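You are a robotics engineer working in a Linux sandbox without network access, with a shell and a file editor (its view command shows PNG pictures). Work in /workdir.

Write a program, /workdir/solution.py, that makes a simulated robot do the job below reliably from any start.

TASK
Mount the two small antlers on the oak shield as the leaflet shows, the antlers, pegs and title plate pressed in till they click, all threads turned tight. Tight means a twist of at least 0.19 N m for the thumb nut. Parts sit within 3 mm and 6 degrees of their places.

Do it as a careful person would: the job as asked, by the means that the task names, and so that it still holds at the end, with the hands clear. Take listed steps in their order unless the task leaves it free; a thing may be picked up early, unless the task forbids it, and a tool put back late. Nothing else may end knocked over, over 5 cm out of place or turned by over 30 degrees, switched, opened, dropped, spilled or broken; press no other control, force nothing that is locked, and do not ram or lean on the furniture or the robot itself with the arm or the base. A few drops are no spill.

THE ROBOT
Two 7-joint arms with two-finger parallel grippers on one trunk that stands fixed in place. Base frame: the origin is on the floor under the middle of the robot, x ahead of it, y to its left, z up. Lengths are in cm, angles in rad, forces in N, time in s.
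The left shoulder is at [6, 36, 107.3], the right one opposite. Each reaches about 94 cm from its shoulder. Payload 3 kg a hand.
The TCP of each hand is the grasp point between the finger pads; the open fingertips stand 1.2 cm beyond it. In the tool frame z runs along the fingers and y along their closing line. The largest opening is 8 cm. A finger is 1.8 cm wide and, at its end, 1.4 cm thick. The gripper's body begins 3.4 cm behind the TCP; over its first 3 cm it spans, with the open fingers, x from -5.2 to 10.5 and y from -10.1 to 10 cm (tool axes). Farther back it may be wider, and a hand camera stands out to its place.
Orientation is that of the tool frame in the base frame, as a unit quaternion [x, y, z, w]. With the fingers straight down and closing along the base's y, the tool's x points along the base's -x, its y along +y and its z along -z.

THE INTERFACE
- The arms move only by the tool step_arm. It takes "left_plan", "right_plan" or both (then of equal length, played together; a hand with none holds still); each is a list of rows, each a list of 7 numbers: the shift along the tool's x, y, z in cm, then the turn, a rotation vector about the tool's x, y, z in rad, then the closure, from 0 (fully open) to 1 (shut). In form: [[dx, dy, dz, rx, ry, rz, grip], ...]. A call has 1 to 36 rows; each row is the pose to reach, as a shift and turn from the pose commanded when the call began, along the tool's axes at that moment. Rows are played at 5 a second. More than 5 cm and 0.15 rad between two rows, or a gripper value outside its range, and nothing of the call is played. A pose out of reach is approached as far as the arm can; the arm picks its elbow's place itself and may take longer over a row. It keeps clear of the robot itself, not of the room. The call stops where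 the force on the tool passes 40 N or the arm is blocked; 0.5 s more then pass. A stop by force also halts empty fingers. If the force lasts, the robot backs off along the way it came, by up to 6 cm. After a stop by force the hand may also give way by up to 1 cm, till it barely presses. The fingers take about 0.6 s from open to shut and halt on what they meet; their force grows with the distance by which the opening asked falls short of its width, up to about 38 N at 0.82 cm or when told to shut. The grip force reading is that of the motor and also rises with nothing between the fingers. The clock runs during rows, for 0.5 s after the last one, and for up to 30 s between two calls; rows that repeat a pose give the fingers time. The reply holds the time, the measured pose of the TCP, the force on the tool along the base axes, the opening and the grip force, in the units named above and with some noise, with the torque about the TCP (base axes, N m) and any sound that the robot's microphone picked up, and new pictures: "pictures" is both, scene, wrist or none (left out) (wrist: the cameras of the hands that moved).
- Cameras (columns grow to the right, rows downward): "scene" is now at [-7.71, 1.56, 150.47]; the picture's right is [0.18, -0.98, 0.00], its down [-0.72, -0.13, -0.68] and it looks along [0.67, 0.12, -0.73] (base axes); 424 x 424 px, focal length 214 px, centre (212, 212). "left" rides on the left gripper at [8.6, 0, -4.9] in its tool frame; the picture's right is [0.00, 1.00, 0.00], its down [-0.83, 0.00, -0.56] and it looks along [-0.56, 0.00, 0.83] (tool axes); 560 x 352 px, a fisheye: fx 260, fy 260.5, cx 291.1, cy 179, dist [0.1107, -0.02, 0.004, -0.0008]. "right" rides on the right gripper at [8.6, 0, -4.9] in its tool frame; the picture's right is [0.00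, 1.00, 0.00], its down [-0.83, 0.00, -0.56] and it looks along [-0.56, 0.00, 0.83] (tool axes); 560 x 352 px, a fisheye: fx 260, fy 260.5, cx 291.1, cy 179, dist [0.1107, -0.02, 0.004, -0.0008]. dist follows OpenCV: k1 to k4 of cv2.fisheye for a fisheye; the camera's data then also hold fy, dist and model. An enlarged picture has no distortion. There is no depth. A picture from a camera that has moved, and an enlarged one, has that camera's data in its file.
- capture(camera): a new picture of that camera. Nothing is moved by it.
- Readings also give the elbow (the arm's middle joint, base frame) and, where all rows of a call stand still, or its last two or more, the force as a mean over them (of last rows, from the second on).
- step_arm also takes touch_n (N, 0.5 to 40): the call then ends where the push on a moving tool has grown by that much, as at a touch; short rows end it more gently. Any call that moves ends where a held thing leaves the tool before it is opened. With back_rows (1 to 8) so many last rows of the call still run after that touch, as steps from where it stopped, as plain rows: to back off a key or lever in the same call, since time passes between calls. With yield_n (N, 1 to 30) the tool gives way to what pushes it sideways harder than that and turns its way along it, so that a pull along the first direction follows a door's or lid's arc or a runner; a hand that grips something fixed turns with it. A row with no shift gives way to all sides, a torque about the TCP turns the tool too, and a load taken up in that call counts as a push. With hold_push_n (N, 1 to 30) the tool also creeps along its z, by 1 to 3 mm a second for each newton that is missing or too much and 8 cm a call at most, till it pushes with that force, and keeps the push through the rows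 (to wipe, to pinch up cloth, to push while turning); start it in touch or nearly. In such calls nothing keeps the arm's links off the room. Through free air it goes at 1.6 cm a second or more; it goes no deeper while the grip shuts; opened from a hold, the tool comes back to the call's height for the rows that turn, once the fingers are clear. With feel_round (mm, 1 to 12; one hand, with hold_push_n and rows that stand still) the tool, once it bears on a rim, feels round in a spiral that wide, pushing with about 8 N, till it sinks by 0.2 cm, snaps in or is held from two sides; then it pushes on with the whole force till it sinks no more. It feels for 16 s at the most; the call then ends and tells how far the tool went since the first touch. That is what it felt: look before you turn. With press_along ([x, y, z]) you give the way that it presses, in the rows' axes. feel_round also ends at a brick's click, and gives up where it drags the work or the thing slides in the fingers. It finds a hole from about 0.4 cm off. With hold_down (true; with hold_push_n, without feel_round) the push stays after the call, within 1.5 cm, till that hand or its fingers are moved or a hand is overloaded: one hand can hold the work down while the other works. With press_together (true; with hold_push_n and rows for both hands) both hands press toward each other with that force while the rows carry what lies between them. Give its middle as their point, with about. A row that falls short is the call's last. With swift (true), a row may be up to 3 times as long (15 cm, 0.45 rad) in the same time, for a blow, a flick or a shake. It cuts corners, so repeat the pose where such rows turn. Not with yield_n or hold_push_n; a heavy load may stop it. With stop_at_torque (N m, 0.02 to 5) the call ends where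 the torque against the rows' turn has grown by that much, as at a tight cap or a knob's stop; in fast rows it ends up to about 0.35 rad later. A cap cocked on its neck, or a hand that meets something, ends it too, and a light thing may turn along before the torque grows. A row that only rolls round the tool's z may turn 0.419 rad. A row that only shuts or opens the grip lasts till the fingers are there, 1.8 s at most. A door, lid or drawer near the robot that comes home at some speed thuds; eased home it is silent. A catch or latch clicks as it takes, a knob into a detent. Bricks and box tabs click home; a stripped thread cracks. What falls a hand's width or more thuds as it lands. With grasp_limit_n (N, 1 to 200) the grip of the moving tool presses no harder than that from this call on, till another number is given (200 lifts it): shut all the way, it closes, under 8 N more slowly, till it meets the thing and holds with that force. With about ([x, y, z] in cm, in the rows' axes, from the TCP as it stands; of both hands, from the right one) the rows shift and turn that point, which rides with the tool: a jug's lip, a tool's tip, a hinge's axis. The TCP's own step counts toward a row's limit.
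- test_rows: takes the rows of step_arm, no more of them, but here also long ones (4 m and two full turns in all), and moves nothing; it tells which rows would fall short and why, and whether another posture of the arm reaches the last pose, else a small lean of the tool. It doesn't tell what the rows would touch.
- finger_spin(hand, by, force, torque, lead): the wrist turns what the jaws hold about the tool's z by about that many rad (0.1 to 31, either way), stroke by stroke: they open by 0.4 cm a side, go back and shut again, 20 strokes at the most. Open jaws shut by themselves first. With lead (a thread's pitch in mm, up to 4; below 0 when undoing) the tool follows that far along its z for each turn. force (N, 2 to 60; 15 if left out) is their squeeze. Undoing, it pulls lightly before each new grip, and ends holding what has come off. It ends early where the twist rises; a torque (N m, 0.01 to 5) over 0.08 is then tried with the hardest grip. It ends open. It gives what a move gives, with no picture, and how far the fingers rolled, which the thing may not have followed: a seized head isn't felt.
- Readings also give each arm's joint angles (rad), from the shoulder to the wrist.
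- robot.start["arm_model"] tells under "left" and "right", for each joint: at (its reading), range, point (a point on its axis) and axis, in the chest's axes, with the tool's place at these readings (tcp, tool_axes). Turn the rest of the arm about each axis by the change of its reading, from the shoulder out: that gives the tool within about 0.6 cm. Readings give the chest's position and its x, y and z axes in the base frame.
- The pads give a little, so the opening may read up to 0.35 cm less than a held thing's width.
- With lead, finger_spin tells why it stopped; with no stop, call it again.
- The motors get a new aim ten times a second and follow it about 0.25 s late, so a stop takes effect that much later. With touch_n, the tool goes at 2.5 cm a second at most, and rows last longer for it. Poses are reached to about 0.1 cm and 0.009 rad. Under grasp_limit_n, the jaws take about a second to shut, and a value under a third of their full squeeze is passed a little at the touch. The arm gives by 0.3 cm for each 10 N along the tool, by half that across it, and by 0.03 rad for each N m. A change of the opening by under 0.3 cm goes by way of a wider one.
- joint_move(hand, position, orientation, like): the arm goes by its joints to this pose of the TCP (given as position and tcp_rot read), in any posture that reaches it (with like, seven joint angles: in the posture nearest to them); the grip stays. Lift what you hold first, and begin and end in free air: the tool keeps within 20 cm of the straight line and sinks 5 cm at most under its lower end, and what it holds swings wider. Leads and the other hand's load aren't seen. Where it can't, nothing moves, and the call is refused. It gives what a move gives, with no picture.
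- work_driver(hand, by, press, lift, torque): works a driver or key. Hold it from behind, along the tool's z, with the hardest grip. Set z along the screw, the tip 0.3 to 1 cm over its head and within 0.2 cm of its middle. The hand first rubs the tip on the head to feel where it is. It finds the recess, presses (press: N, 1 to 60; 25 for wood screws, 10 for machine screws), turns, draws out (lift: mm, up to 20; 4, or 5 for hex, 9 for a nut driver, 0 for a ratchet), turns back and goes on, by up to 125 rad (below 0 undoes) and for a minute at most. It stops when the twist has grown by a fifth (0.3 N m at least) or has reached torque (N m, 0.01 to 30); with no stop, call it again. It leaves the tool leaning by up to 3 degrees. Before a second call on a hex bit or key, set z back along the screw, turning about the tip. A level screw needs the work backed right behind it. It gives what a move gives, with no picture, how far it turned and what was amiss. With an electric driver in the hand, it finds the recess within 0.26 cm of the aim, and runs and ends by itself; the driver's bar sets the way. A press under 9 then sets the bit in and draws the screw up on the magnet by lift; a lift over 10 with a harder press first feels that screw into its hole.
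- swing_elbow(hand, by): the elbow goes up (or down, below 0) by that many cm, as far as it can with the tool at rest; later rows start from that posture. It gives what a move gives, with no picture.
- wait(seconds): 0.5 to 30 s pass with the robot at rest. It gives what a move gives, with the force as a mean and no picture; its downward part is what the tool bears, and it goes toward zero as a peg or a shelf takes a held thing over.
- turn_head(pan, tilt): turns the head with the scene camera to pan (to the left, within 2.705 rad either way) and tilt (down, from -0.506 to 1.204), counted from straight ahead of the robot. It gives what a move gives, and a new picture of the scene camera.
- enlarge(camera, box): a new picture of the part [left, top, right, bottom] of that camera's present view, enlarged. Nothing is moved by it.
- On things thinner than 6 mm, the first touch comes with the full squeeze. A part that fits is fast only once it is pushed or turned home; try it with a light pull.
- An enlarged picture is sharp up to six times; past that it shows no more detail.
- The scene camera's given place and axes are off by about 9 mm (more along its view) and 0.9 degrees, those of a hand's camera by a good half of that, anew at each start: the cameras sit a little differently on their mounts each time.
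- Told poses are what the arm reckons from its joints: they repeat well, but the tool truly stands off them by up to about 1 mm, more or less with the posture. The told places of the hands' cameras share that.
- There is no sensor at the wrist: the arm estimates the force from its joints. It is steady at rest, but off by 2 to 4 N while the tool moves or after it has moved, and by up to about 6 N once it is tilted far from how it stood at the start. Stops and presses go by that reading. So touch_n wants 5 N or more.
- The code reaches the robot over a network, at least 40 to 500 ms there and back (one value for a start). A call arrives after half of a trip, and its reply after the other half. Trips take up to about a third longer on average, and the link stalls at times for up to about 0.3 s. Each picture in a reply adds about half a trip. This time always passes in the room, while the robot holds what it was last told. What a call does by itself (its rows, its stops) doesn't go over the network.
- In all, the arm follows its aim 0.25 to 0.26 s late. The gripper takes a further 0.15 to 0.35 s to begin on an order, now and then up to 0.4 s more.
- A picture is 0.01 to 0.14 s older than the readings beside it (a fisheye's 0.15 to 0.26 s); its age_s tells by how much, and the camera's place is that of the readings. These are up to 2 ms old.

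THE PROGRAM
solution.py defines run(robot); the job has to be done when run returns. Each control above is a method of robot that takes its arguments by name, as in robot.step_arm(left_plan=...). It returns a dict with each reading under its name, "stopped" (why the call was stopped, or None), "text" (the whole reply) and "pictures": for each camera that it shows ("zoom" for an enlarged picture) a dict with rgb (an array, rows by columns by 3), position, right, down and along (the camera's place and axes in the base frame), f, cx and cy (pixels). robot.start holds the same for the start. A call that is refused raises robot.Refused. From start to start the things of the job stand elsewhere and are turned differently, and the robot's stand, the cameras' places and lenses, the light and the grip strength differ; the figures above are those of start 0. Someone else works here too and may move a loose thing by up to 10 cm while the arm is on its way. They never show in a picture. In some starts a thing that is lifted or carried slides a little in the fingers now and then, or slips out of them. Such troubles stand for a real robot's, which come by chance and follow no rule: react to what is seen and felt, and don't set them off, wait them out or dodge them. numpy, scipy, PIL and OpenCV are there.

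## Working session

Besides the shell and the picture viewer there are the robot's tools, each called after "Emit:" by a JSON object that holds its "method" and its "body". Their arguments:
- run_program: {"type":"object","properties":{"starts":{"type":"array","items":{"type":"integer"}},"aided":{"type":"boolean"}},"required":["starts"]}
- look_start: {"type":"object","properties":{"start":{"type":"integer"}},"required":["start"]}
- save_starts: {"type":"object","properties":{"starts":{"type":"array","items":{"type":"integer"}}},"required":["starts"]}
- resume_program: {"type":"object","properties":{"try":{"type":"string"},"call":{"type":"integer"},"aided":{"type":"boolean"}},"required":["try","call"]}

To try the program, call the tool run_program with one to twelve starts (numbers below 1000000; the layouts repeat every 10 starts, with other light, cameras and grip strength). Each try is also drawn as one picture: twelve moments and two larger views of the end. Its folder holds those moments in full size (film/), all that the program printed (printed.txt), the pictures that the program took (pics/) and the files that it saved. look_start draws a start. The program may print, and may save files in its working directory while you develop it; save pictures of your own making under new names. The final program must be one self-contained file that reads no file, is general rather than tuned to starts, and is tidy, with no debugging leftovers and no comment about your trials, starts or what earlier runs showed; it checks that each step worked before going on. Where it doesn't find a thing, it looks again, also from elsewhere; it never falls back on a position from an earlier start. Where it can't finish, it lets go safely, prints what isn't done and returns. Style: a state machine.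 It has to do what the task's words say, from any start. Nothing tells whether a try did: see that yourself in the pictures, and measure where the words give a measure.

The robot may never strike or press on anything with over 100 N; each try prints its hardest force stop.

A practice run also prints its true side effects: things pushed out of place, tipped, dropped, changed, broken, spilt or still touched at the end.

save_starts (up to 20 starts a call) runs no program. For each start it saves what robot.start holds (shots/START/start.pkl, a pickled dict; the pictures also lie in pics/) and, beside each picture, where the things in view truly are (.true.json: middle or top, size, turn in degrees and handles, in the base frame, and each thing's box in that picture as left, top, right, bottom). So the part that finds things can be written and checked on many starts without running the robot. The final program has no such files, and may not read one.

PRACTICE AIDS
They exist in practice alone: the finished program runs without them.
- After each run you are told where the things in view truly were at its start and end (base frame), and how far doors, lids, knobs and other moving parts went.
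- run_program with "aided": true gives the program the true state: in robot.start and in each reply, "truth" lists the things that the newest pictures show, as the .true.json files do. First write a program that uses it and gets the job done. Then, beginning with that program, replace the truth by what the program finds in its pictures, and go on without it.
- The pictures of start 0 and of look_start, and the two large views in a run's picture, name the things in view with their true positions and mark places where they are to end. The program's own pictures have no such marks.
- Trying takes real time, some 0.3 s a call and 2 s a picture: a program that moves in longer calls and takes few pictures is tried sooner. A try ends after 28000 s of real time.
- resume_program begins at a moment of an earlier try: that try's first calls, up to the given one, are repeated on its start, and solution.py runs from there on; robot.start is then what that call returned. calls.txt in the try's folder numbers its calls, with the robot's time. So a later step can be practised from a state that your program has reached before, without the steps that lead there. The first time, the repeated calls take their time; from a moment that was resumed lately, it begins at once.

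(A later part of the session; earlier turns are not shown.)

```bash
cd /workdir; ls; ls dev; cat dev/s1_base.py dev/s2_shapes.py
```

```text
dev
pics
runs
shots
solution.py
start0
tab.py
ba1.py
cal7.pkl
cal7.py
cal7b.py
cal7c.py
e1.py
e2.py
e3.py
e4.py
lib0.py
m1.py
m2.py
m3.py
m4.py
m5.py
mont.py
off.py
s1_base.py
s2_shapes.py
s3_vision.py
ten.pkl
import numpy as np
import cv2
from scipy.interpolate import CubicSpline
from scipy.optimize import least_squares
from scipy.spatial.transform import Rotation

# ---------------------------------------------------------------- geometry

UP = np.array([0.0, 0.0, 1.0])
DOWN = np.diag([-1.0, 1.0, -1.0])


def unit(v):
    v = np.asarray(v, float)
    return v / np.maximum(np.linalg.norm(v, axis=-1, keepdims=True), 1e-12)


def rot(x=0.0, y=0.0, z=0.0):
    return cv2.Rodrigues(np.array([x, y, z], float))[0]


def rotvec(R):
    return Rotation.from_matrix(R).as_rotvec()


def frame(p=(0, 0, 0), R=np.eye(3)):
    T = np.eye(4)
    T[:3, :3], T[:3, 3] = R, p
    return T


def flat(x, y, z, yaw=0.0):
    return frame((x, y, z), rot(z=yaw))


def twist(v):
    return frame(v[:3], rot(*v[3:]))


def inv(T):
    return frame(-T[:3, :3].T @ T[:3, 3], T[:3, :3].T)


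def apply(T, P):
    return np.asarray(P, float) @ T[:3, :3].T + T[:3, 3]


def shifted(T, d):
    return frame(T[:3, 3] + np.asarray(d, float), T[:3, :3])


def yaw_of(T):
    return float(np.arctan2(T[1, 0], T[0, 0]))


def tilt_of(T):
    return float(np.arccos(np.clip(T[2, 2], -1, 1)))


def wrap(a):
    return (a + np.pi) % (2 * np.pi) - np.pi


def swing(a, b):
    """The smallest rotation that takes direction a to direction b."""
    axis = np.cross(a, b)
    return rot(*(unit(axis) * np.arctan2(np.linalg.norm(axis), np.dot(a, b))))


def gap(A, B):
    """Distance and angle between two poses."""
    return np.linalg.norm(A[:3, 3] - B[:3, 3]), np.linalg.norm(rotvec(A[:3, :3].T @ B[:3, :3]))


# ---------------------------------------------------------------- the kit, in cm

TABLE = 74.0
FACE = 2.0
STUDS = [(-6.2, 6.3), (6.2, 6.3)]
STUD_LENGTH = 5.0
PEG_HOLES = [(-6.2, -3.7), (6.2, -3.7), (0.0, -7.2)]
PLATE_HOLES = [(-2.8, 0.0), (2.8, 0.0)]
BOSSES = [(-2.25, 0.0), (2.25, 0.0)]
BOARD_HOLES = [(-9.3, 3.1), (-3.8, 3.1), (1.7, 3.1)]
SHIELD_HALF = [(0, -11.7), (4.1, -10.3), (7.5, -8.0), (9.9, -4.8), (11.15, -1.0), (11.45, 4.0),
               (11.45, 10.2), (9.5, 12.0), (4.0, 12.9), (0, 13.2)]
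PEG_PROFILE = [(0.0, 0.48), (1.2, 0.48), (1.21, 0.9), (1.8, 0.9), (2.25, 0.63), (4.1, 0.66),
               (4.6, 1.2), (5.4, 1.2), (5.65, 0.95), (5.8, 0.4)]
BEAM = [(0.0, 0.0, 1.0, 1.2), (0.12, 0.25, 1.98, 1.1), (0.91, 0.98, 3.57, 1.05), (2.58, 2.45, 4.98, 0.97),
        (5.04, 4.7, 6.04, 0.93), (7.22, 8.27, 7.0, 0.75), (6.81, 11.9, 8.21, 0.48), (6.1, 13.4, 8.8, 0.17)]
TINE = [(4.2, 6.45, 6.6, 0.6), (3.5, 8.2, 6.9, 0.45), (2.66, 10.09, 7.09, 0.17)]
BROW = [(0.8, 2.7, 4.5, 0.55), (0.4, 3.9, 4.9, 0.42), (0.1, 5.1, 5.0, 0.17)]
TENON = (0.48, 1.85)


def circle(r, x=0.0, y=0.0, n=32):
    a = np.arange(n) * 2 * np.pi / n
    return np.c_[x + r * np.cos(a), y + r * np.sin(a)]


def oblong(a, b, r=0.0, x=0.0, y=0.0):
    """Outline of a rectangle with half sides a and b and corners of radius r."""
    points = []
    for k, (sx, sy) in enumerate([(1, 1), (-1, 1), (-1, -1), (1, -1)]):
        for t in (np.linspace(0, 1, 7) if r else [0.5]):
            angle = (k + t) * np.pi / 2
            points.append((x + sx * (a - r) + r * np.cos(angle), y + sy * (b - r) + r * np.sin(angle)))
    return np.array(points)


def along(outline, step, least=20):
    """Evenly spread points on a closed outline, and the directions there."""
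    a = np.asarray(outline, float)
    d = np.roll(a, -1, 0) - a
    length = np.linalg.norm(d, axis=1)
    ends = np.cumsum(length)
    n = max(least, int(ends[-1] / step))
    s = (np.arange(n) + 0.5) * ends[-1] / n
    k = np.searchsorted(ends, s)
    return a[k] + d[k] * (1 - (ends[k] - s) / length[k])[:, None], unit(d[k])


def covers_point(outline, point, margin=0.0):
    return cv2.pointPolygonTest(np.asarray(outline, np.float32), (float(point[0]), float(point[1])), True) > -margin


def level(points, z):
    points = np.asarray(points, float)
    return np.c_[points, np.full(len(points), float(z))]


class Shape:
    """What a kind of thing looks like and what room it takes, in its own frame."""

    def __init__(self, colour, round_=False):
        self.colour, self.round = colour, round_
        self.edges = np.zeros((0, 13))      # point, tangent, both faces' normals, weight
        self.rings = np.zeros((0, 9))       # middle, axis, radius, slope, weight
        self.balls = np.zeros((0, 4))       # solid spheres, which hide what is behind them
        self.inside = np.zeros((0, 3))      # points that show the thing's colour
        self.outside = np.zeros((0, 3))     # points beside it
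        self.pieces = []                    # surface points of its convex pieces
        self.rest = np.eye(4)               # its pose when it lies on a level support at the origin

    @property
    def body(self):
        return np.vstack(self.pieces)

    def rim(self, outline, z, face=1, weight=1.0, step=0.3):
        """The upper (face 1) or lower (face -1) edge of an upright wall."""
        p, t = along(outline, step)
        n = len(p)
        rows = np.c_[level(p, z), level(t, 0), np.tile(UP * face, (n, 1)),
                     level(t[:, ::-1] * [1, -1], 0), np.full(n, weight)]
        self.edges = np.vstack([self.edges, rows])

    def hole(self, outline, z, weight=1.0, step=0.15):
        self.rim(outline[::-1], z, 1, weight, step)

    def line(self, a, b, first, second, weight=1.0, n=16):
        a, b = np.array(a, float), np.array(b, float)
        p = a + np.linspace(0.06, 0.94, n)[:, None] * (b - a)
        self.edges = np.vstack([self.edges, np.c_[p, np.tile(np.r_[unit(b - a), first, second, weight], (n, 1))]])

    def prism(self, outline, low, high, step=0.8):
        wall = along(outline, step, 8)[0]
        grid = np.stack(np.meshgrid(*[np.arange(a + step, b, 1.5 * step) for a, b in zip(wall.min(0), wall.max(0))]), -1)
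        cap = [p for p in grid.reshape(-1, 2) if covers_point(outline, p)]
        levels = np.linspace(low, high, 2 + int((high - low) / step))
        self.pieces.append(np.vstack([level(wall, z) for z in levels] + [level(np.reshape(cap, (-1, 2)), high)]))

    def probes(self, outline, z, inset, outset, n=24):
        length = np.linalg.norm(np.roll(outline, -1, 0) - outline, axis=1).sum()
        p, t = along(outline, length / n)
        out = t[:, ::-1] * [1, -1]
        self.inside = np.vstack([self.inside, level(p - inset * out, z)])
        self.outside = np.vstack([self.outside, level(p + outset * out, z)])

    def lathe(self, profile, x=0.0, y=0.0, weight=1.0, step=0.15):
        """The side of an upright turned shape with a profile of (height, radius)."""
        for (z0, r0), (z1, r1) in zip(profile[:-1], profile[1:]):
            n = int(round((z1 - z0) / step))
            for t in (np.arange(n) + 0.5) / max(n, 1):
                row = [x, y, z0 + t * (z1 - z0), 0, 0, 1, r0 + t * (r1 - r0), (r1 - r0) / (z1 - z0), weight]
                self.rings = np.vstack([self.rings, row])

    def tube(self, knots, weight=1.0, each=6):
        """A smooth tapering tube through knots of (x, y, z, radius)."""
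        spline = CubicSpline(np.arange(len(knots)), np.asarray(knots, float))
        s = np.linspace(0, len(knots) - 1, each * (len(knots) - 1) + 1)
        p, d = spline(s), spline(s, 1)
        speed = np.linalg.norm(d[:, :3], axis=1)
        self.rings = np.vstack([self.rings, np.c_[p[:, :3], unit(d[:, :3]), p[:, 3], d[:, 3] / speed,
                                                  np.full(len(s), weight)]])
        self.balls = np.vstack([self.balls, p])
        self.inside = np.vstack([self.inside, p[1:-1:2, :3]])
        star = np.vstack([np.eye(3), -np.eye(3)])
        for k in range(0, len(s) - 1, each):
            self.pieces.append(np.vstack([q[:3] + q[3] * star for q in p[k:k + each + 1:2]]))

    def contour(self, eye):
        """Points and tangents of the edges seen from eye, with weights that are 0 where hidden."""
        e, r = self.edges, self.rings
        view = unit(eye - e[:, :3])
        seen = np.maximum((view * e[:, 6:9]).sum(1), (view * e[:, 9:12]).sum(1)) > 0.06
        points, tangents, weights = [e[:, :3]], [e[:, 3:6]], [e[:, 12] * seen]
        w = eye - r[:, :3]
        height = (w * r[:, 3:6]).sum(1)
        across = w - height[:, None] * r[:, 3:6]
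        cos = (r[:, 6] + r[:, 7] * height) / np.maximum(np.linalg.norm(across, axis=1), 1e-6)
        seen, cos = np.abs(cos) < 0.97, np.clip(cos, -1, 1)[:, None]
        u = unit(across)
        for side in (-1, 1):
            out = cos * u + side * np.sqrt(1 - cos ** 2) * np.cross(r[:, 3:6], u)
            p = r[:, :3] + r[:, 6:7] * out
            points.append(p)
            tangents.append(unit(np.cross(out - r[:, 7:8] * r[:, 3:6], eye - p)))
            weights.append(r[:, 8] * seen)
        points, tangents, weights = np.vstack(points), np.vstack(tangents), np.concatenate(weights)
        if len(self.balls):
            ray = unit(eye - points)
            to = self.balls[None, :, :3] - points[:, None]
            depth = (to * ray[:, None]).sum(2)
            miss = np.linalg.norm(to - np.maximum(depth, 0)[..., None] * ray[:, None], axis=2)
            weights = weights * ~(miss < 0.9 * self.balls[:, 3]).any(1)
        return points, tangents, weights


def make_shield():
    s = Shape('oak')
    outline = np.array(SHIELD_HALF + [(-x, y) for x, y in SHIELD_HALF[-2:0:-1]])
    s.rim(outline, FACE, step=0.4)
    s.rim(outline, 0.0, -1, 0.3, 0.8)
    for x, y in PEG_HOLES:
        s.hole(circle(0.52, x, y), FACE)
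    for x, y in PLATE_HOLES:
        s.hole(circle(0.26, x, y), FACE, 0.6)
    s.prism(outline, 0, FACE, 1.2)
    for x, y in STUDS:
        s.prism(circle(0.3, x, y), FACE, FACE + STUD_LENGTH)
    s.probes(outline, FACE, 1.2, 1.5, 40)
    s.inside = np.vstack([s.inside, level(circle(5, 0, 1, 10), FACE)])
    return s


def make_sheet(colour, a, b, r, thick, windows=()):
    s = Shape(colour)
    outline = oblong(a, b, r)
    s.rim(outline, thick)
    s.rim(outline, 0.0, -1, 0.4, 0.5)
    for x, _ in STUDS:
        s.hole(circle(0.365, x), thick, 2.0, 0.08)
    for x, _ in windows:
        s.hole(circle(1.15, x), thick, 1.0, 0.2)
    s.prism(outline, 0, thick)
    s.probes(outline, thick, 0.6, 0.9, 36)
    return s


def make_block():
    s = Shape('walnut')
    outline = oblong(8.1, 2.5, 1.9)
    s.rim(oblong(8.0, 2.4, 1.8), 2.45, 1, 0.4)
    s.rim(oblong(8.05, 2.45, 1.85), 0.1, -1, 0.3, 0.5)
    for x, _ in STUDS:
        s.hole(circle(0.365, x), 2.6, 2.0, 0.08)
    for x, _ in BOSSES:
        s.hole(oblong(0.52, 0.52, 0, x), 3.5, 2.0, 0.12)
        s.prism(circle(1.05, x), 2.6, 3.5)
    s.prism(outline, 0, 2.6)
    s.probes(outline, 2.0, 0.8, 1.4, 36)
    return s


def make_ring(colour, outer, inner, thick):
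    s = Shape(colour, True)
    s.rim(circle(outer, n=64), thick, step=0.12)
    s.rim(circle(outer, n=64), 0.0, -1, 0.5, 0.15)
    s.hole(circle(inner, n=48), thick, step=0.1)
    s.prism(circle(outer), 0, thick)
    s.probes(circle(outer), thick, (outer - inner) / 2, 0.6)
    s.outside = np.vstack([s.outside, level(circle(inner / 3, n=6), thick)])
    return s


def make_nut():
    s = Shape('brass', True)
    s.rim(circle(1.14, n=64), 1.6, step=0.12)
    s.rim(circle(1.2, n=64), 0.55, -1, 0.6, 0.15)
    s.hole(circle(0.325), 1.6, 1.5, 0.07)
    s.lathe([(0.6, 1.21), (1.5, 1.21)], weight=0.6)
    s.prism(circle(1.22), 0, 1.6)
    s.probes(circle(1.2), 1.4, 0.4, 0.9)
    return s


def make_plate():
    s = Shape('brass')
    outline = oblong(3.6, 1.2)
    s.rim(oblong(3.57, 1.17), 1.67, step=0.15)
    s.rim(oblong(3.57, 1.17), 1.23, -1, 0.6, 0.2)
    s.rim(oblong(3.3, 1.0), 1.7, step=0.15)
    s.prism(outline, 1.2, 1.7)
    for x, _ in PLATE_HOLES:
        s.prism(circle(0.22, x), 0, 1.2)
    s.probes(outline, 1.7, 0.35, 0.7, 28)
    return s


def make_peg():
    s = Shape('walnut', True)
    s.lathe(PEG_PROFILE, step=0.1)
    s.rim(circle(0.48), 0.0, -1, 1.0, 0.1)
    s.rim(circle(0.9), 1.2, -1, 1.0, 0.15)
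    s.rim(circle(1.2), 4.6, -1, 0.6, 0.2)
    s.rim(circle(1.17), 5.5, 1, 0.4, 0.2)
    s.balls = np.array([(0, 0, z, r) for z, r in ((1.7, 0.75), (2.3, 0.63), (2.9, 0.64), (3.5, 0.65), (4.1, 0.7))]
                       + [(x, y, 5.0, 0.55) for x, y in circle(0.62, n=12)]
                       + [(x, y, 1.5, 0.32) for x, y in circle(0.58, n=14)] + [(0, 0, 5.0, 0.85)])
    s.prism(circle(0.48), 0, 1.2)
    s.prism(circle(0.9), 1.2, 4.4)
    s.prism(circle(1.2), 4.4, 5.8)
    s.probes(circle(1.2), 5.1, 0.5, 0.9)
    s.inside = np.vstack([s.inside, [(0, 0, z) for z in np.linspace(1.5, 4.5, 14)]])
    return s


def make_antler(side, tines):
    """side is 1 for the antler that spreads toward its own +x, -1 for its mirror image."""
    s = Shape('bone')
    for knots in [BEAM] + tines:
        s.tube(np.array(knots) * [side, 1, 1, 1])
    h, length = TENON
    sides = [np.array(n, float) for n in ((1, 0, 0), (0, 1, 0), (-1, 0, 0), (0, -1, 0))]
    for a, b in zip(sides, sides[1:] + sides[:1]):
        corner = h * (a + b)
        s.line(corner - length * UP, corner, a, b, 2.0, 20)
        s.line(corner - length * UP, h * (a - b) - length * UP, a, -UP, 2.0, 10)
    s.balls = np.vstack([s.balls, [(x, y, 0.25, 0.45) for x, y in circle(1.15, n=20)]])
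    s.prism(oblong(h, h), -length, 0)
    s.prism(circle(1.55), 0, 0.7)
    s.rest = frame((0, 0, 1.6), rot(y=-0.288 * side) @ rot(x=-0.779))
    spine = apply(s.rest, s.inside[:21:2])
    out = unit(np.cross(np.gradient(spine, axis=0), UP))
    s.outside = apply(inv(s.rest), np.vstack([spine + 2.0 * side * out, spine[:3] - 2.0 * side * out[:3]]))
    return s


def make_board():
    s = Shape('pine')
    outline = oblong(12.5, 5.5, 0.4)
    s.rim(outline, 1.5, step=0.4)
    s.rim(outline, 0.0, -1, 0.3, 0.8)
    for x, y in BOARD_HOLES:
        s.hole(circle(0.57, x, y), 1.5)
    for x in (5.2, 10.8):
        s.hole(circle(0.34, x, 3.1), 1.5, 0.6)
    s.prism(outline, 0, 1.5, 1.0)
    s.prism(oblong(12.3, 0.7, 0, 0, -2.7), 1.5, 2.3)
    s.probes(outline, 1.5, 0.7, 1.5, 40)
    s.inside = np.vstack([s.inside, [(x, 0.5, 1.5) for x in np.linspace(-10, 10, 9)]])
    return s


SHAPES = {
    'shield': make_shield(), 'board': make_board(),
    'pad': make_sheet('felt', 9.3, 3.0, 2.2, 0.5), 'cover': make_sheet('oak', 8.1, 2.5, 1.9, 0.4, BOSSES),
    'block': make_block(), 'washer': make_ring('steel', 1.25, 0.335, 0.4),
    'collar': make_ring('brass', 1.74, 1.11, 0.6), 'nut': make_nut(), 'plate': make_plate(), 'peg': make_peg(),
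    'forked antler': make_antler(-1, [TINE]), 'three-point antler': make_antler(1, [TINE, BROW]),
}
```

```bash
cd /workdir; cat dev/s3_vision.py dev/off.py dev/m5.py dev/lib0.py dev/mont.py
```

```text
# ---------------------------------------------------------------- pictures

MOUNT = frame((8.59, 0.0, -4.86), rot(y=-0.5974) @ rot(z=np.pi / 2))
OPPONENT = np.array([[0.33, 0.33, 0.33], [0.7, 0.0, -0.7], [-0.6, 1.2, -0.6]], np.float32)
FINGER = np.array([(x, y, z) for x in np.linspace(-0.95, 0.95, 3) for y in (0.0, 1.4) for z in (-0.6, 0.3, 1.25)])
FINGER_ROOT = np.array([(x, y, z) for x in np.linspace(-1.1, 1.1, 3)
                        for y, z in ((0.7, -0.6), (1.4, -0.6), (1.3, -2.0), (2.6, -2.0), (1.1, -3.5), (2.6, -3.5))])


class Camera:
    """A hand's camera: the correction of its told place, and the table's colour as it sees it."""

    def __init__(self):
        self.fix = np.eye(4)
        self.table = None


class View:
    """One picture of a hand's camera."""

    def __init__(self, picture, camera, width):
        self.camera, self.width, self.rgb = camera, width, picture['rgb']
        axes = np.array([picture['right'], picture['down'], picture['along']], float).T
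        self.told = frame(picture['position'], Rotation.from_matrix(axes).as_matrix())
        self.tool = self.told @ inv(MOUNT)
        self.f = np.array([picture['f'], picture.get('fy', picture['f'])])
        self.centre = np.array([picture['cx'], picture['cy']]) - 0.5
        self.dist = picture.get('dist')
        self.size = np.array(self.rgb.shape[1::-1])
        self.feat = cv2.GaussianBlur(self.rgb.astype(np.float32) @ OPPONENT.T, (0, 0), 0.8)
        grain = self.feat - cv2.GaussianBlur(self.feat, (0, 0), 2.0)
        self.noise = float(np.median(np.linalg.norm(grain, axis=2)))
        self.cache = {}

    @property
    def pose(self):
        return self.told @ self.camera.fix

    def project(self, points, pose=None):
        return lens(apply(inv(self.pose if pose is None else pose), points), self.f, self.centre, self.dist)

    def scale(self, point):
        """Pixels for each cm at this point."""
        return self.f[0] / np.linalg.norm(point - self.pose[:3, 3])

    def within(self, uv, margin=3):
        return (uv > margin).all(-1) & (uv < self.size - 1 - margin).all(-1)

    def pick(self, image, uv):
        q = np.clip(np.rint(uv), 0, self.size - 1).astype(int)
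        return image[q[..., 1], q[..., 0]]

    def clear(self, covers=()):
        """A mask of what neither the fingers nor the given (shape, pose) pairs hide."""
        pieces = [apply(self.tool, (p + [0, self.width / 2, 0]) * [1, s, 1])
                  for p in (FINGER, FINGER_ROOT) for s in (-1, 1)]
        pieces += [apply(T, p) for shape, T in covers for p in shape.pieces]
        mask = np.zeros(self.rgb.shape[:2], np.uint8)
        for piece in pieces:
            ahead = apply(inv(self.pose), piece)[:, 2] > 0.3
            if ahead.sum() > 2:
                uv = np.clip(self.project(piece[ahead]), -3000, 3000)
                cv2.fillConvexPoly(mask, cv2.convexHull(uv.astype(np.int32)), 1)
        return cv2.dilate(mask, np.ones((7, 7), np.uint8)) == 0

    def slopes(self, blur):
        """Products of the colour gradients, relative to the brightness, at this blur."""
        blur = round(2 ** (round(2 * np.log2(max(blur, 0.7))) / 2), 2)
        if blur not in self.cache:
            smooth = cv2.GaussianBlur(self.feat, (0, 0), blur)
            gain = np.hypot(blur, 1.2) * 2.5 / (smooth[..., :1] + 8)
            gy, gx = (g * gain for g in np.gradient(smooth, axis=(0, 1)))
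            self.cache[blur] = np.stack([(gx * gx).sum(2), (gx * gy).sum(2), (gy * gy).sum(2)], -1)
        return self.cache[blur]

    def find_edges(self, uv, normal, reach):
        """How far along each normal the nearest strong edge lies, and how much to trust it."""
        s = np.arange(-np.ceil(reach) - 1.5, np.ceil(reach) + 1.6, 0.5)
        tangent = normal[:, ::-1] * [1, -1]
        profile = 0
        for side in (-1.5, 0.0, 1.5):
            q = ((uv + side * tangent)[:, None] + s[None, :, None] * normal[:, None]).astype(np.float32)
            profile = profile + cv2.remap(self.feat, q[..., 0], q[..., 1], cv2.INTER_LINEAR,
                                          borderMode=cv2.BORDER_REPLICATE) / 3
        slope = np.linalg.norm(profile[:, 4:] - profile[:, :-4], axis=2)
        s = s[2:-2]
        peak = (slope[:, 1:-1] >= slope[:, :-2]) & (slope[:, 1:-1] > slope[:, 2:])
        k = 1 + np.argmax(slope[:, 1:-1] * peak * np.exp(-(s[1:-1] / reach) ** 2), 1)
        i = np.arange(len(uv))
        a, b, c = slope[i, k - 1], slope[i, k], slope[i, k + 1]
        offset = s[k] + 0.25 * np.clip((a - c) / np.minimum(a - 2 * b + c, -1e-6), -1, 1)
        floor = 2.0 * self.noise + 0.02 * profile[..., 0].mean(1)
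        return offset, np.clip(b / floor - 0.8, 0, 1) * peak[i, k - 1]


def lens(v, f, centre, dist):
    """Pixels of points given in a camera's own frame."""
    if dist is None:
        return v[..., :2] / np.maximum(v[..., 2:], 1e-3) * f + centre
    r = np.maximum(np.linalg.norm(v[..., :2], axis=-1, keepdims=True), 1e-9)
    a = np.minimum(np.arctan2(r, v[..., 2:]), 1.6)
    a2 = a * a
    return v[..., :2] / r * a * (1 + a2 * (dist[0] + a2 * (dist[1] + a2 * (dist[2] + a2 * dist[3])))) * f + centre


def outline_in(view, mask, shape, T, pivot):
    """The shape's visible edge points: pixels, normals, weights, motion with a twist about pivot, own places."""
    own, tangents, weights = shape.contour(apply(inv(T), view.pose[:3, 3]))
    total = weights.sum()
    points = apply(T, own)
    uv = view.project(points)
    keep = (weights > 0) & view.within(uv, 5) & view.pick(mask, uv)
    points, uv = points[keep], uv[keep]
    normal = unit(view.project(points + 0.01 * tangents[keep] @ T[:3, :3].T) - uv)[:, ::-1] * [1, -1]
    axes = pivot[:3, :3].T
    moves = [np.tile(a, (len(points), 1)) for a in axes] + [np.cross(a, points - pivot[:3, 3]) for a in axes]
    motion = np.stack([(view.project(points + 1e-3 * m) - uv) * 1e3 for m in moves], -1)
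    return uv, normal, weights[keep], motion, own[keep], weights[keep].sum() / max(total, 1e-9)


def moved(T, pivot, x):
    return pivot @ twist(x) @ inv(pivot) @ T


def search(shape, T, views, masks, pivot, span, step):
    """The pose on a grid of twists about pivot whose edges lie best on those of the pictures."""
    arm = np.abs(apply(inv(pivot) @ T, shape.body)).max(0)
    lever = np.r_[1, 1, 1, np.hypot(arm[1], arm[2]), np.hypot(arm[0], arm[2]), np.hypot(arm[0], arm[1])]
    while np.prod(2 * np.ceil(span * lever / step) + 1) > 6000:
        step *= 1.15
    grid = np.stack(np.meshgrid(*[np.linspace(-s, s, 2 * int(np.ceil(s * k / step)) + 1)
                                  for s, k in zip(span, lever)]), -1).reshape(-1, 6)
    score, total = np.zeros(len(grid)), 1e-9
    for view, mask in zip(views, masks):
        uv, n, w, motion, _, _ = outline_in(view, mask, shape, T, pivot)
        some = slice(None, None, 1 + len(uv) // 220)
        uv, n, w, motion = uv[some], n[some], w[some], motion[some]
        j = view.pick(view.slopes(0.45 * step * view.scale(T[:3, 3])), uv + np.einsum('nak,mk->mna', motion, grid))
        strength = np.sqrt(np.maximum((j * np.c_[n[:, 0] ** 2, 2 * n[:, 0] * n[:, 1], n[:, 1] ** 2]).sum(2), 0))
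        score += (strength / (strength + 0.2)) @ w
        total += w.sum()
    score = score / total - 0.01 * ((grid / np.maximum(span, 1e-9)) ** 2).sum(1)
    return moved(T, pivot, grid[np.argmax(score)]), step


class Fit:
    """A pose, the share of the visible edges that agree with it, and the share that is visible."""

    def __init__(self, pose, match, seen, pairs):
        self.pose, self.match, self.seen, self.pairs = pose, match, seen, pairs


def refine(shape, T, views, masks, pivot, sigma, reach=0.2):
    """Least squares on the edges; sigma is how far each part of the twist about pivot is trusted."""
    sigma = np.maximum(np.asarray(sigma, float), 1e-6)
    x, start = np.zeros(6), T
    for shrink in (1.0, 1.0, 0.7, 0.5, 0.35, 0.25, 0.2, 0.2):
        rows, pairs, seen = [np.zeros((0, 9))], [], 0.0
        for view, mask in zip(views, masks):
            uv, n, w, motion, own, share = outline_in(view, mask, shape, T, pivot)
            seen = max(seen, share)
            if len(uv):
                pixels = max(2.5, shrink * reach * view.scale(T[:3, 3]))
                offset, trust = view.find_edges(uv, n, pixels)
                rows.append(np.c_[np.einsum('na,nak->nk', n, motion), offset, w * trust, np.full(len(w), pixels)])
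                pairs.append((view, own, uv + offset[:, None] * n, n, w, trust, offset))
        rows = np.vstack(rows)
        A, b, weight, dx = rows[:, :6], rows[:, 6], rows[:, 7], np.zeros(6)
        for k in range(5):
            w = 0.1 * weight / (1 + ((b - A @ dx) / (rows[:, 8] * (0.6 if k < 2 else 0.3))) ** 2)
            dx = np.linalg.solve((A.T * w) @ A + np.diag(sigma ** -2), (A.T * w) @ b - x / sigma ** 2)
        x += dx
        T = moved(start, pivot, x)
    agree = sum((w * trust * (np.abs(offset) < max(1.5, 0.035 * view.scale(T[:3, 3])))).sum()
                for view, _, _, _, w, trust, offset in pairs)
    return Fit(T, agree / max(sum(p[4].sum() for p in pairs), 1e-9), seen, pairs)


def fit(shape, T, views, span, sigma, pivot=None, covers=(), step=0.2):
    """Finds a shape's pose near T: on a grid of twists within span first, then finely."""
    masks = [view.clear(covers) for view in views]
    span = np.array(span, float)
    own = pivot is None
    while span.any():
        pivot = frame(apply(T, shape.body).mean(0)) if own else pivot
        T, used = search(shape, T, views, masks, pivot, span, step)
        span = span * 0.35 * (used > 1.4 * step)
    pivot = frame(apply(T, shape.body).mean(0)) if own else pivot
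    return refine(shape, T, views, masks, pivot, sigma, step)

"""offline helpers"""
import sys,pickle,glob,os
sys.path.insert(0,'/workdir/dev')
import numpy as np
np.set_printoptions(precision=3,suppress=True,linewidth=170)
for f in sorted(glob.glob('/workdir/dev/s[1-8]_*.py')): exec(compile(open(f).read(),f,'exec'))
from mont import mont
def bright(im): 
    im=im.astype(np.float32); return (255*np.clip(im/np.percentile(im,99.7),0,1)**0.75).astype(np.uint8)
def draw(view,items,crop=None,zoom=1):
    im=bright(view.rgb); im=cv2.resize(im,None,fx=zoom,fy=zoom,interpolation=cv2.INTER_CUBIC); U=[]
    for shape,T in items:
        uv,n,w,_,_,_=outline_in(view,view.clear(),shape,T,T); U.append(uv)
        if not len(uv): continue
        off,tr=view.find_edges(uv,n,2.5)
        for u,o,t in zip(uv,off,tr): cv2.circle(im,tuple(int(a) for a in np.round(((u+.5)*zoom-.5)*4)),3,(0,255,255) if t>.5 and abs(o)<1.5 else (255,0,0),-1,cv2.LINE_AA,2)
    if crop and sum(map(len,U)):
        U=np.vstack(U)*zoom; c=(U.min(0)+U.max(0))/2; h=(U.max(0)-U.min(0)).max()*0.6
        im=im[max(0,int(c[1]-h)):int(c[1]+h),max(0,int(c[0]-h)):int(c[0]+h)]
    return im
from off import *
log=pickle.load(open('runs/007_start7/log.pkl','rb')); CAL=pickle.load(open('dev/cal7.pkl','rb'))
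cams={h:Camera() for h in CAL}
for h in CAL: cams[h].fix=CAL[h]
V=[View(e['pic'],cams[e['hand']],8.0) for e in log]
print(MOUNT,[round(v.noise,2) for v in V[::8]])
r=np.radians
P={'shield':(flat(68.986,19.091,73.9,r(-86.64)),range(6)),'pad':(flat(59.7,44.1,75.5,r(-87)),[6,7,8]),'cover':(flat(68.7,44.6,75.5,r(-87)),[6,9,10,11]),'block':(flat(77.5,42.3,73.9,r(-92)),[10,12,13,14]),
'board':(flat(65.9,-12.5,74,r(-90)),range(25,31)),'washer':(flat(63.1,-8.3,76.3),[31,32,33]),'collar':(flat(63.1,-21.8,76.3),[34,35]),'plate':(flat(75.8,-24.1,74,r(103)),[37,38,39]),'peg':(flat(57.5,-23.2,74),[40,41,42]),'nut':(flat(78,1.1,74),[43,44,45]),
'forked antler':(flat(86.825,49.652,74,r(-172))@SHAPES['forked antler'].rest,range(15,25)),'three-point antler':(flat(82.85,-21.62,74,r(-8))@SHAPES['three-point antler'].rest,range(46,56))}
if __name__=='__main__':
  import time
  ims=[]
  for n,(T,vs) in P.items():
    t=time.time(); f=fit(SHAPES[n],T,[V[i] for i in vs],[.4,.4,0,0,0,0 if SHAPES[n].round else .04],[1,1,1,0,0,0 if SHAPES[n].round else 1])
    print(n,f.pose[:3,3],round(np.degrees(yaw_of(f.pose)),2),round(f.match,2),round(f.seen,2),round(time.time()-t,2))
    ims.append(draw(V[vs[-1] if n in('peg','plate','nut') else vs[1]],[(SHAPES[n],f.pose)],True,2))
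  mont(ims,'pics/a.png',4,480,gain=False)
import numpy as np, cv2, pickle, time
from scipy.spatial.transform import Rotation as Rot
DOWN=np.array([[-1.,0,0],[0,1,0],[0,0,-1]])
def Rz(a): return Rot.from_rotvec([0,0,a]).as_matrix()
def Ry(a): return Rot.from_rotvec([0,a,0]).as_matrix()
def Rx(a): return Rot.from_rotvec([a,0,0]).as_matrix()
def ori(yaw=0,lean=0,heading=None):
    h=yaw if heading is None else heading
    return Rz(h)@Ry(-lean)@Rz(yaw-h)@DOWN
CAM_T=np.array([8.6,0,-4.9])
class B:
    def __init__(s,robot):
        s.r=robot; s.last=robot.start; s.grip={'left':0.,'right':0.}; s.cam={c:robot.start['pictures'][c] for c in('left','right')}
        s.mount={}
        s.log=[]
        for h in ('left','right'):
            p,R=s.pose(h); c=s.cam[h]
            s.mount[h]=(R.T@(np.array(c['position'])-p),R.T@np.array([c['right'],c['down'],c['along']]).T)
    def pose(s,h): return np.array(s.last[h+'_position']),Rot.from_quat(s.last[h+'_tcp_rot']).as_matrix()
    def call(s,name,**k):
        r=getattr(s.r,name)(**k)
        if 'left_position' in r or 'right_position' in r: s.last={**s.last,**r}
        return r
    def move(s,h,p=None,R=None,grip=None,step=4.0,rstep=0.13,hold=0,**k):
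        p0,R0=s.pose(h)
        p=p0 if p is None else np.array(p,float); R=R0 if R is None else R
        if grip is not None: s.grip[h]=grip
        d=R0.T@(p-p0); w=Rot.from_matrix(R0.T@R).as_rotvec()
        n=max(1,int(np.ceil(max(np.linalg.norm(d)/step,np.linalg.norm(w)/rstep))))
        if n>36-hold:
            f=30/n
            s.move(h,p0+(p-p0)*f,R0@Rot.from_rotvec(w*f).as_matrix(),None,step,rstep,**k)
            return s.move(h,p,R,None,step,rstep,hold,**k)
        rows=[[*map(float,d*(i+1)/n),*map(float,w*(i+1)/n),float(s.grip[h])] for i in range(n)]
        rows+=[rows[-1]]*hold
        r=s.call('step_arm',**{h+'_plan':rows},**k)
        if r['stopped']: print('STOP',h,r['stopped'])
        return r
    def campose(s,h):
        p,R=s.pose(h); t,M=s.mount[h]; return p+R@t,R@M
    def proj(s,h,X):
        c=s.cam[h]; o,M=s.campose(h); v=M.T@(np.array(X)-o)
        r=np.hypot(v[0],v[1]); th=np.arctan2(r,v[2]); k=c['dist']
        td=th*(1+k[0]*th**2+k[1]*th**4+k[2]*th**6+k[3]*th**8)
        return np.array([c['cx']+c['f']*td*v[0]/max(r,1e-9),c['cy']+c['fy']*td*v[1]/max(r,1e-9)])
    def zoom(s,h,X,half,tag=''):
        u=s.proj(h,X); o,M=s.campose(h); d=np.linalg.norm(np.array(X)-o)
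        hp=max(47,half/d*260)
        box=[int(max(0,u[0]-hp)),int(max(0,u[1]-hp)),int(min(560,u[0]+hp)),int(min(352,u[1]+hp))]
        r=s.call('enlarge',camera=h,box=box); z=r['pictures']['zoom']
        s.log.append(dict(tag=tag,hand=h,pose=s.pose(h),pic=z,box=box,truth=r.get('truth'),joints=s.last[h+'_joint angles']))
        print('zoom',len(s.log),tag,box,z['rgb'].shape,z['f'])
        return z
    def aim(s,h,X,dist,R):
        t,M=s.mount[h]; al=R@M[:,2]
        return s.move(h,np.array(X)-al*dist-R@t,R)
    def save(s): pickle.dump(s.log,open('log.pkl','wb'))
def things(r):
    t=r['truth']
    return t['things'] if isinstance(t,dict) else t
import sys,pickle,numpy as np,cv2
def mont(ims,out,cols=3,size=560,gain=True,labels=None):
    L=[]
    for i,im in enumerate(ims):
        im=im.astype(np.float32)
        if gain: im=255*(np.clip(im/np.percentile(im,99.7),0,1))**0.8
        im=im.astype(np.uint8)
        sc=size/max(im.shape[:2]); im=cv2.resize(im,None,fx=sc,fy=sc,interpolation=cv2.INTER_CUBIC if sc>1 else cv2.INTER_AREA)
        c=np.zeros((size,size,3),np.uint8); c[:im.shape[0],:im.shape[1]]=im[:size,:size]
        if labels: cv2.putText(c,str(labels[i]),(4,16),0,0.55,(255,255,0),1)
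        L.append(c)
    while len(L)%cols: L.append(np.zeros_like(L[0]))
    M=np.vstack([np.hstack(L[i:i+cols]) for i in range(0,len(L),cols)])
    cv2.imwrite(out,M[:,:,::-1])
if __name__=='__main__':
    log=pickle.load(open(sys.argv[1]+'/log.pkl','rb'))
    idx=[int(a) for a in sys.argv[5:]] or range(len(log))
    mont([log[i]['pic']['rgb'] for i in idx],sys.argv[2],int(sys.argv[3]),int(sys.argv[4]),labels=[f"{i} {log[i]['tag']}" for i in idx])
```

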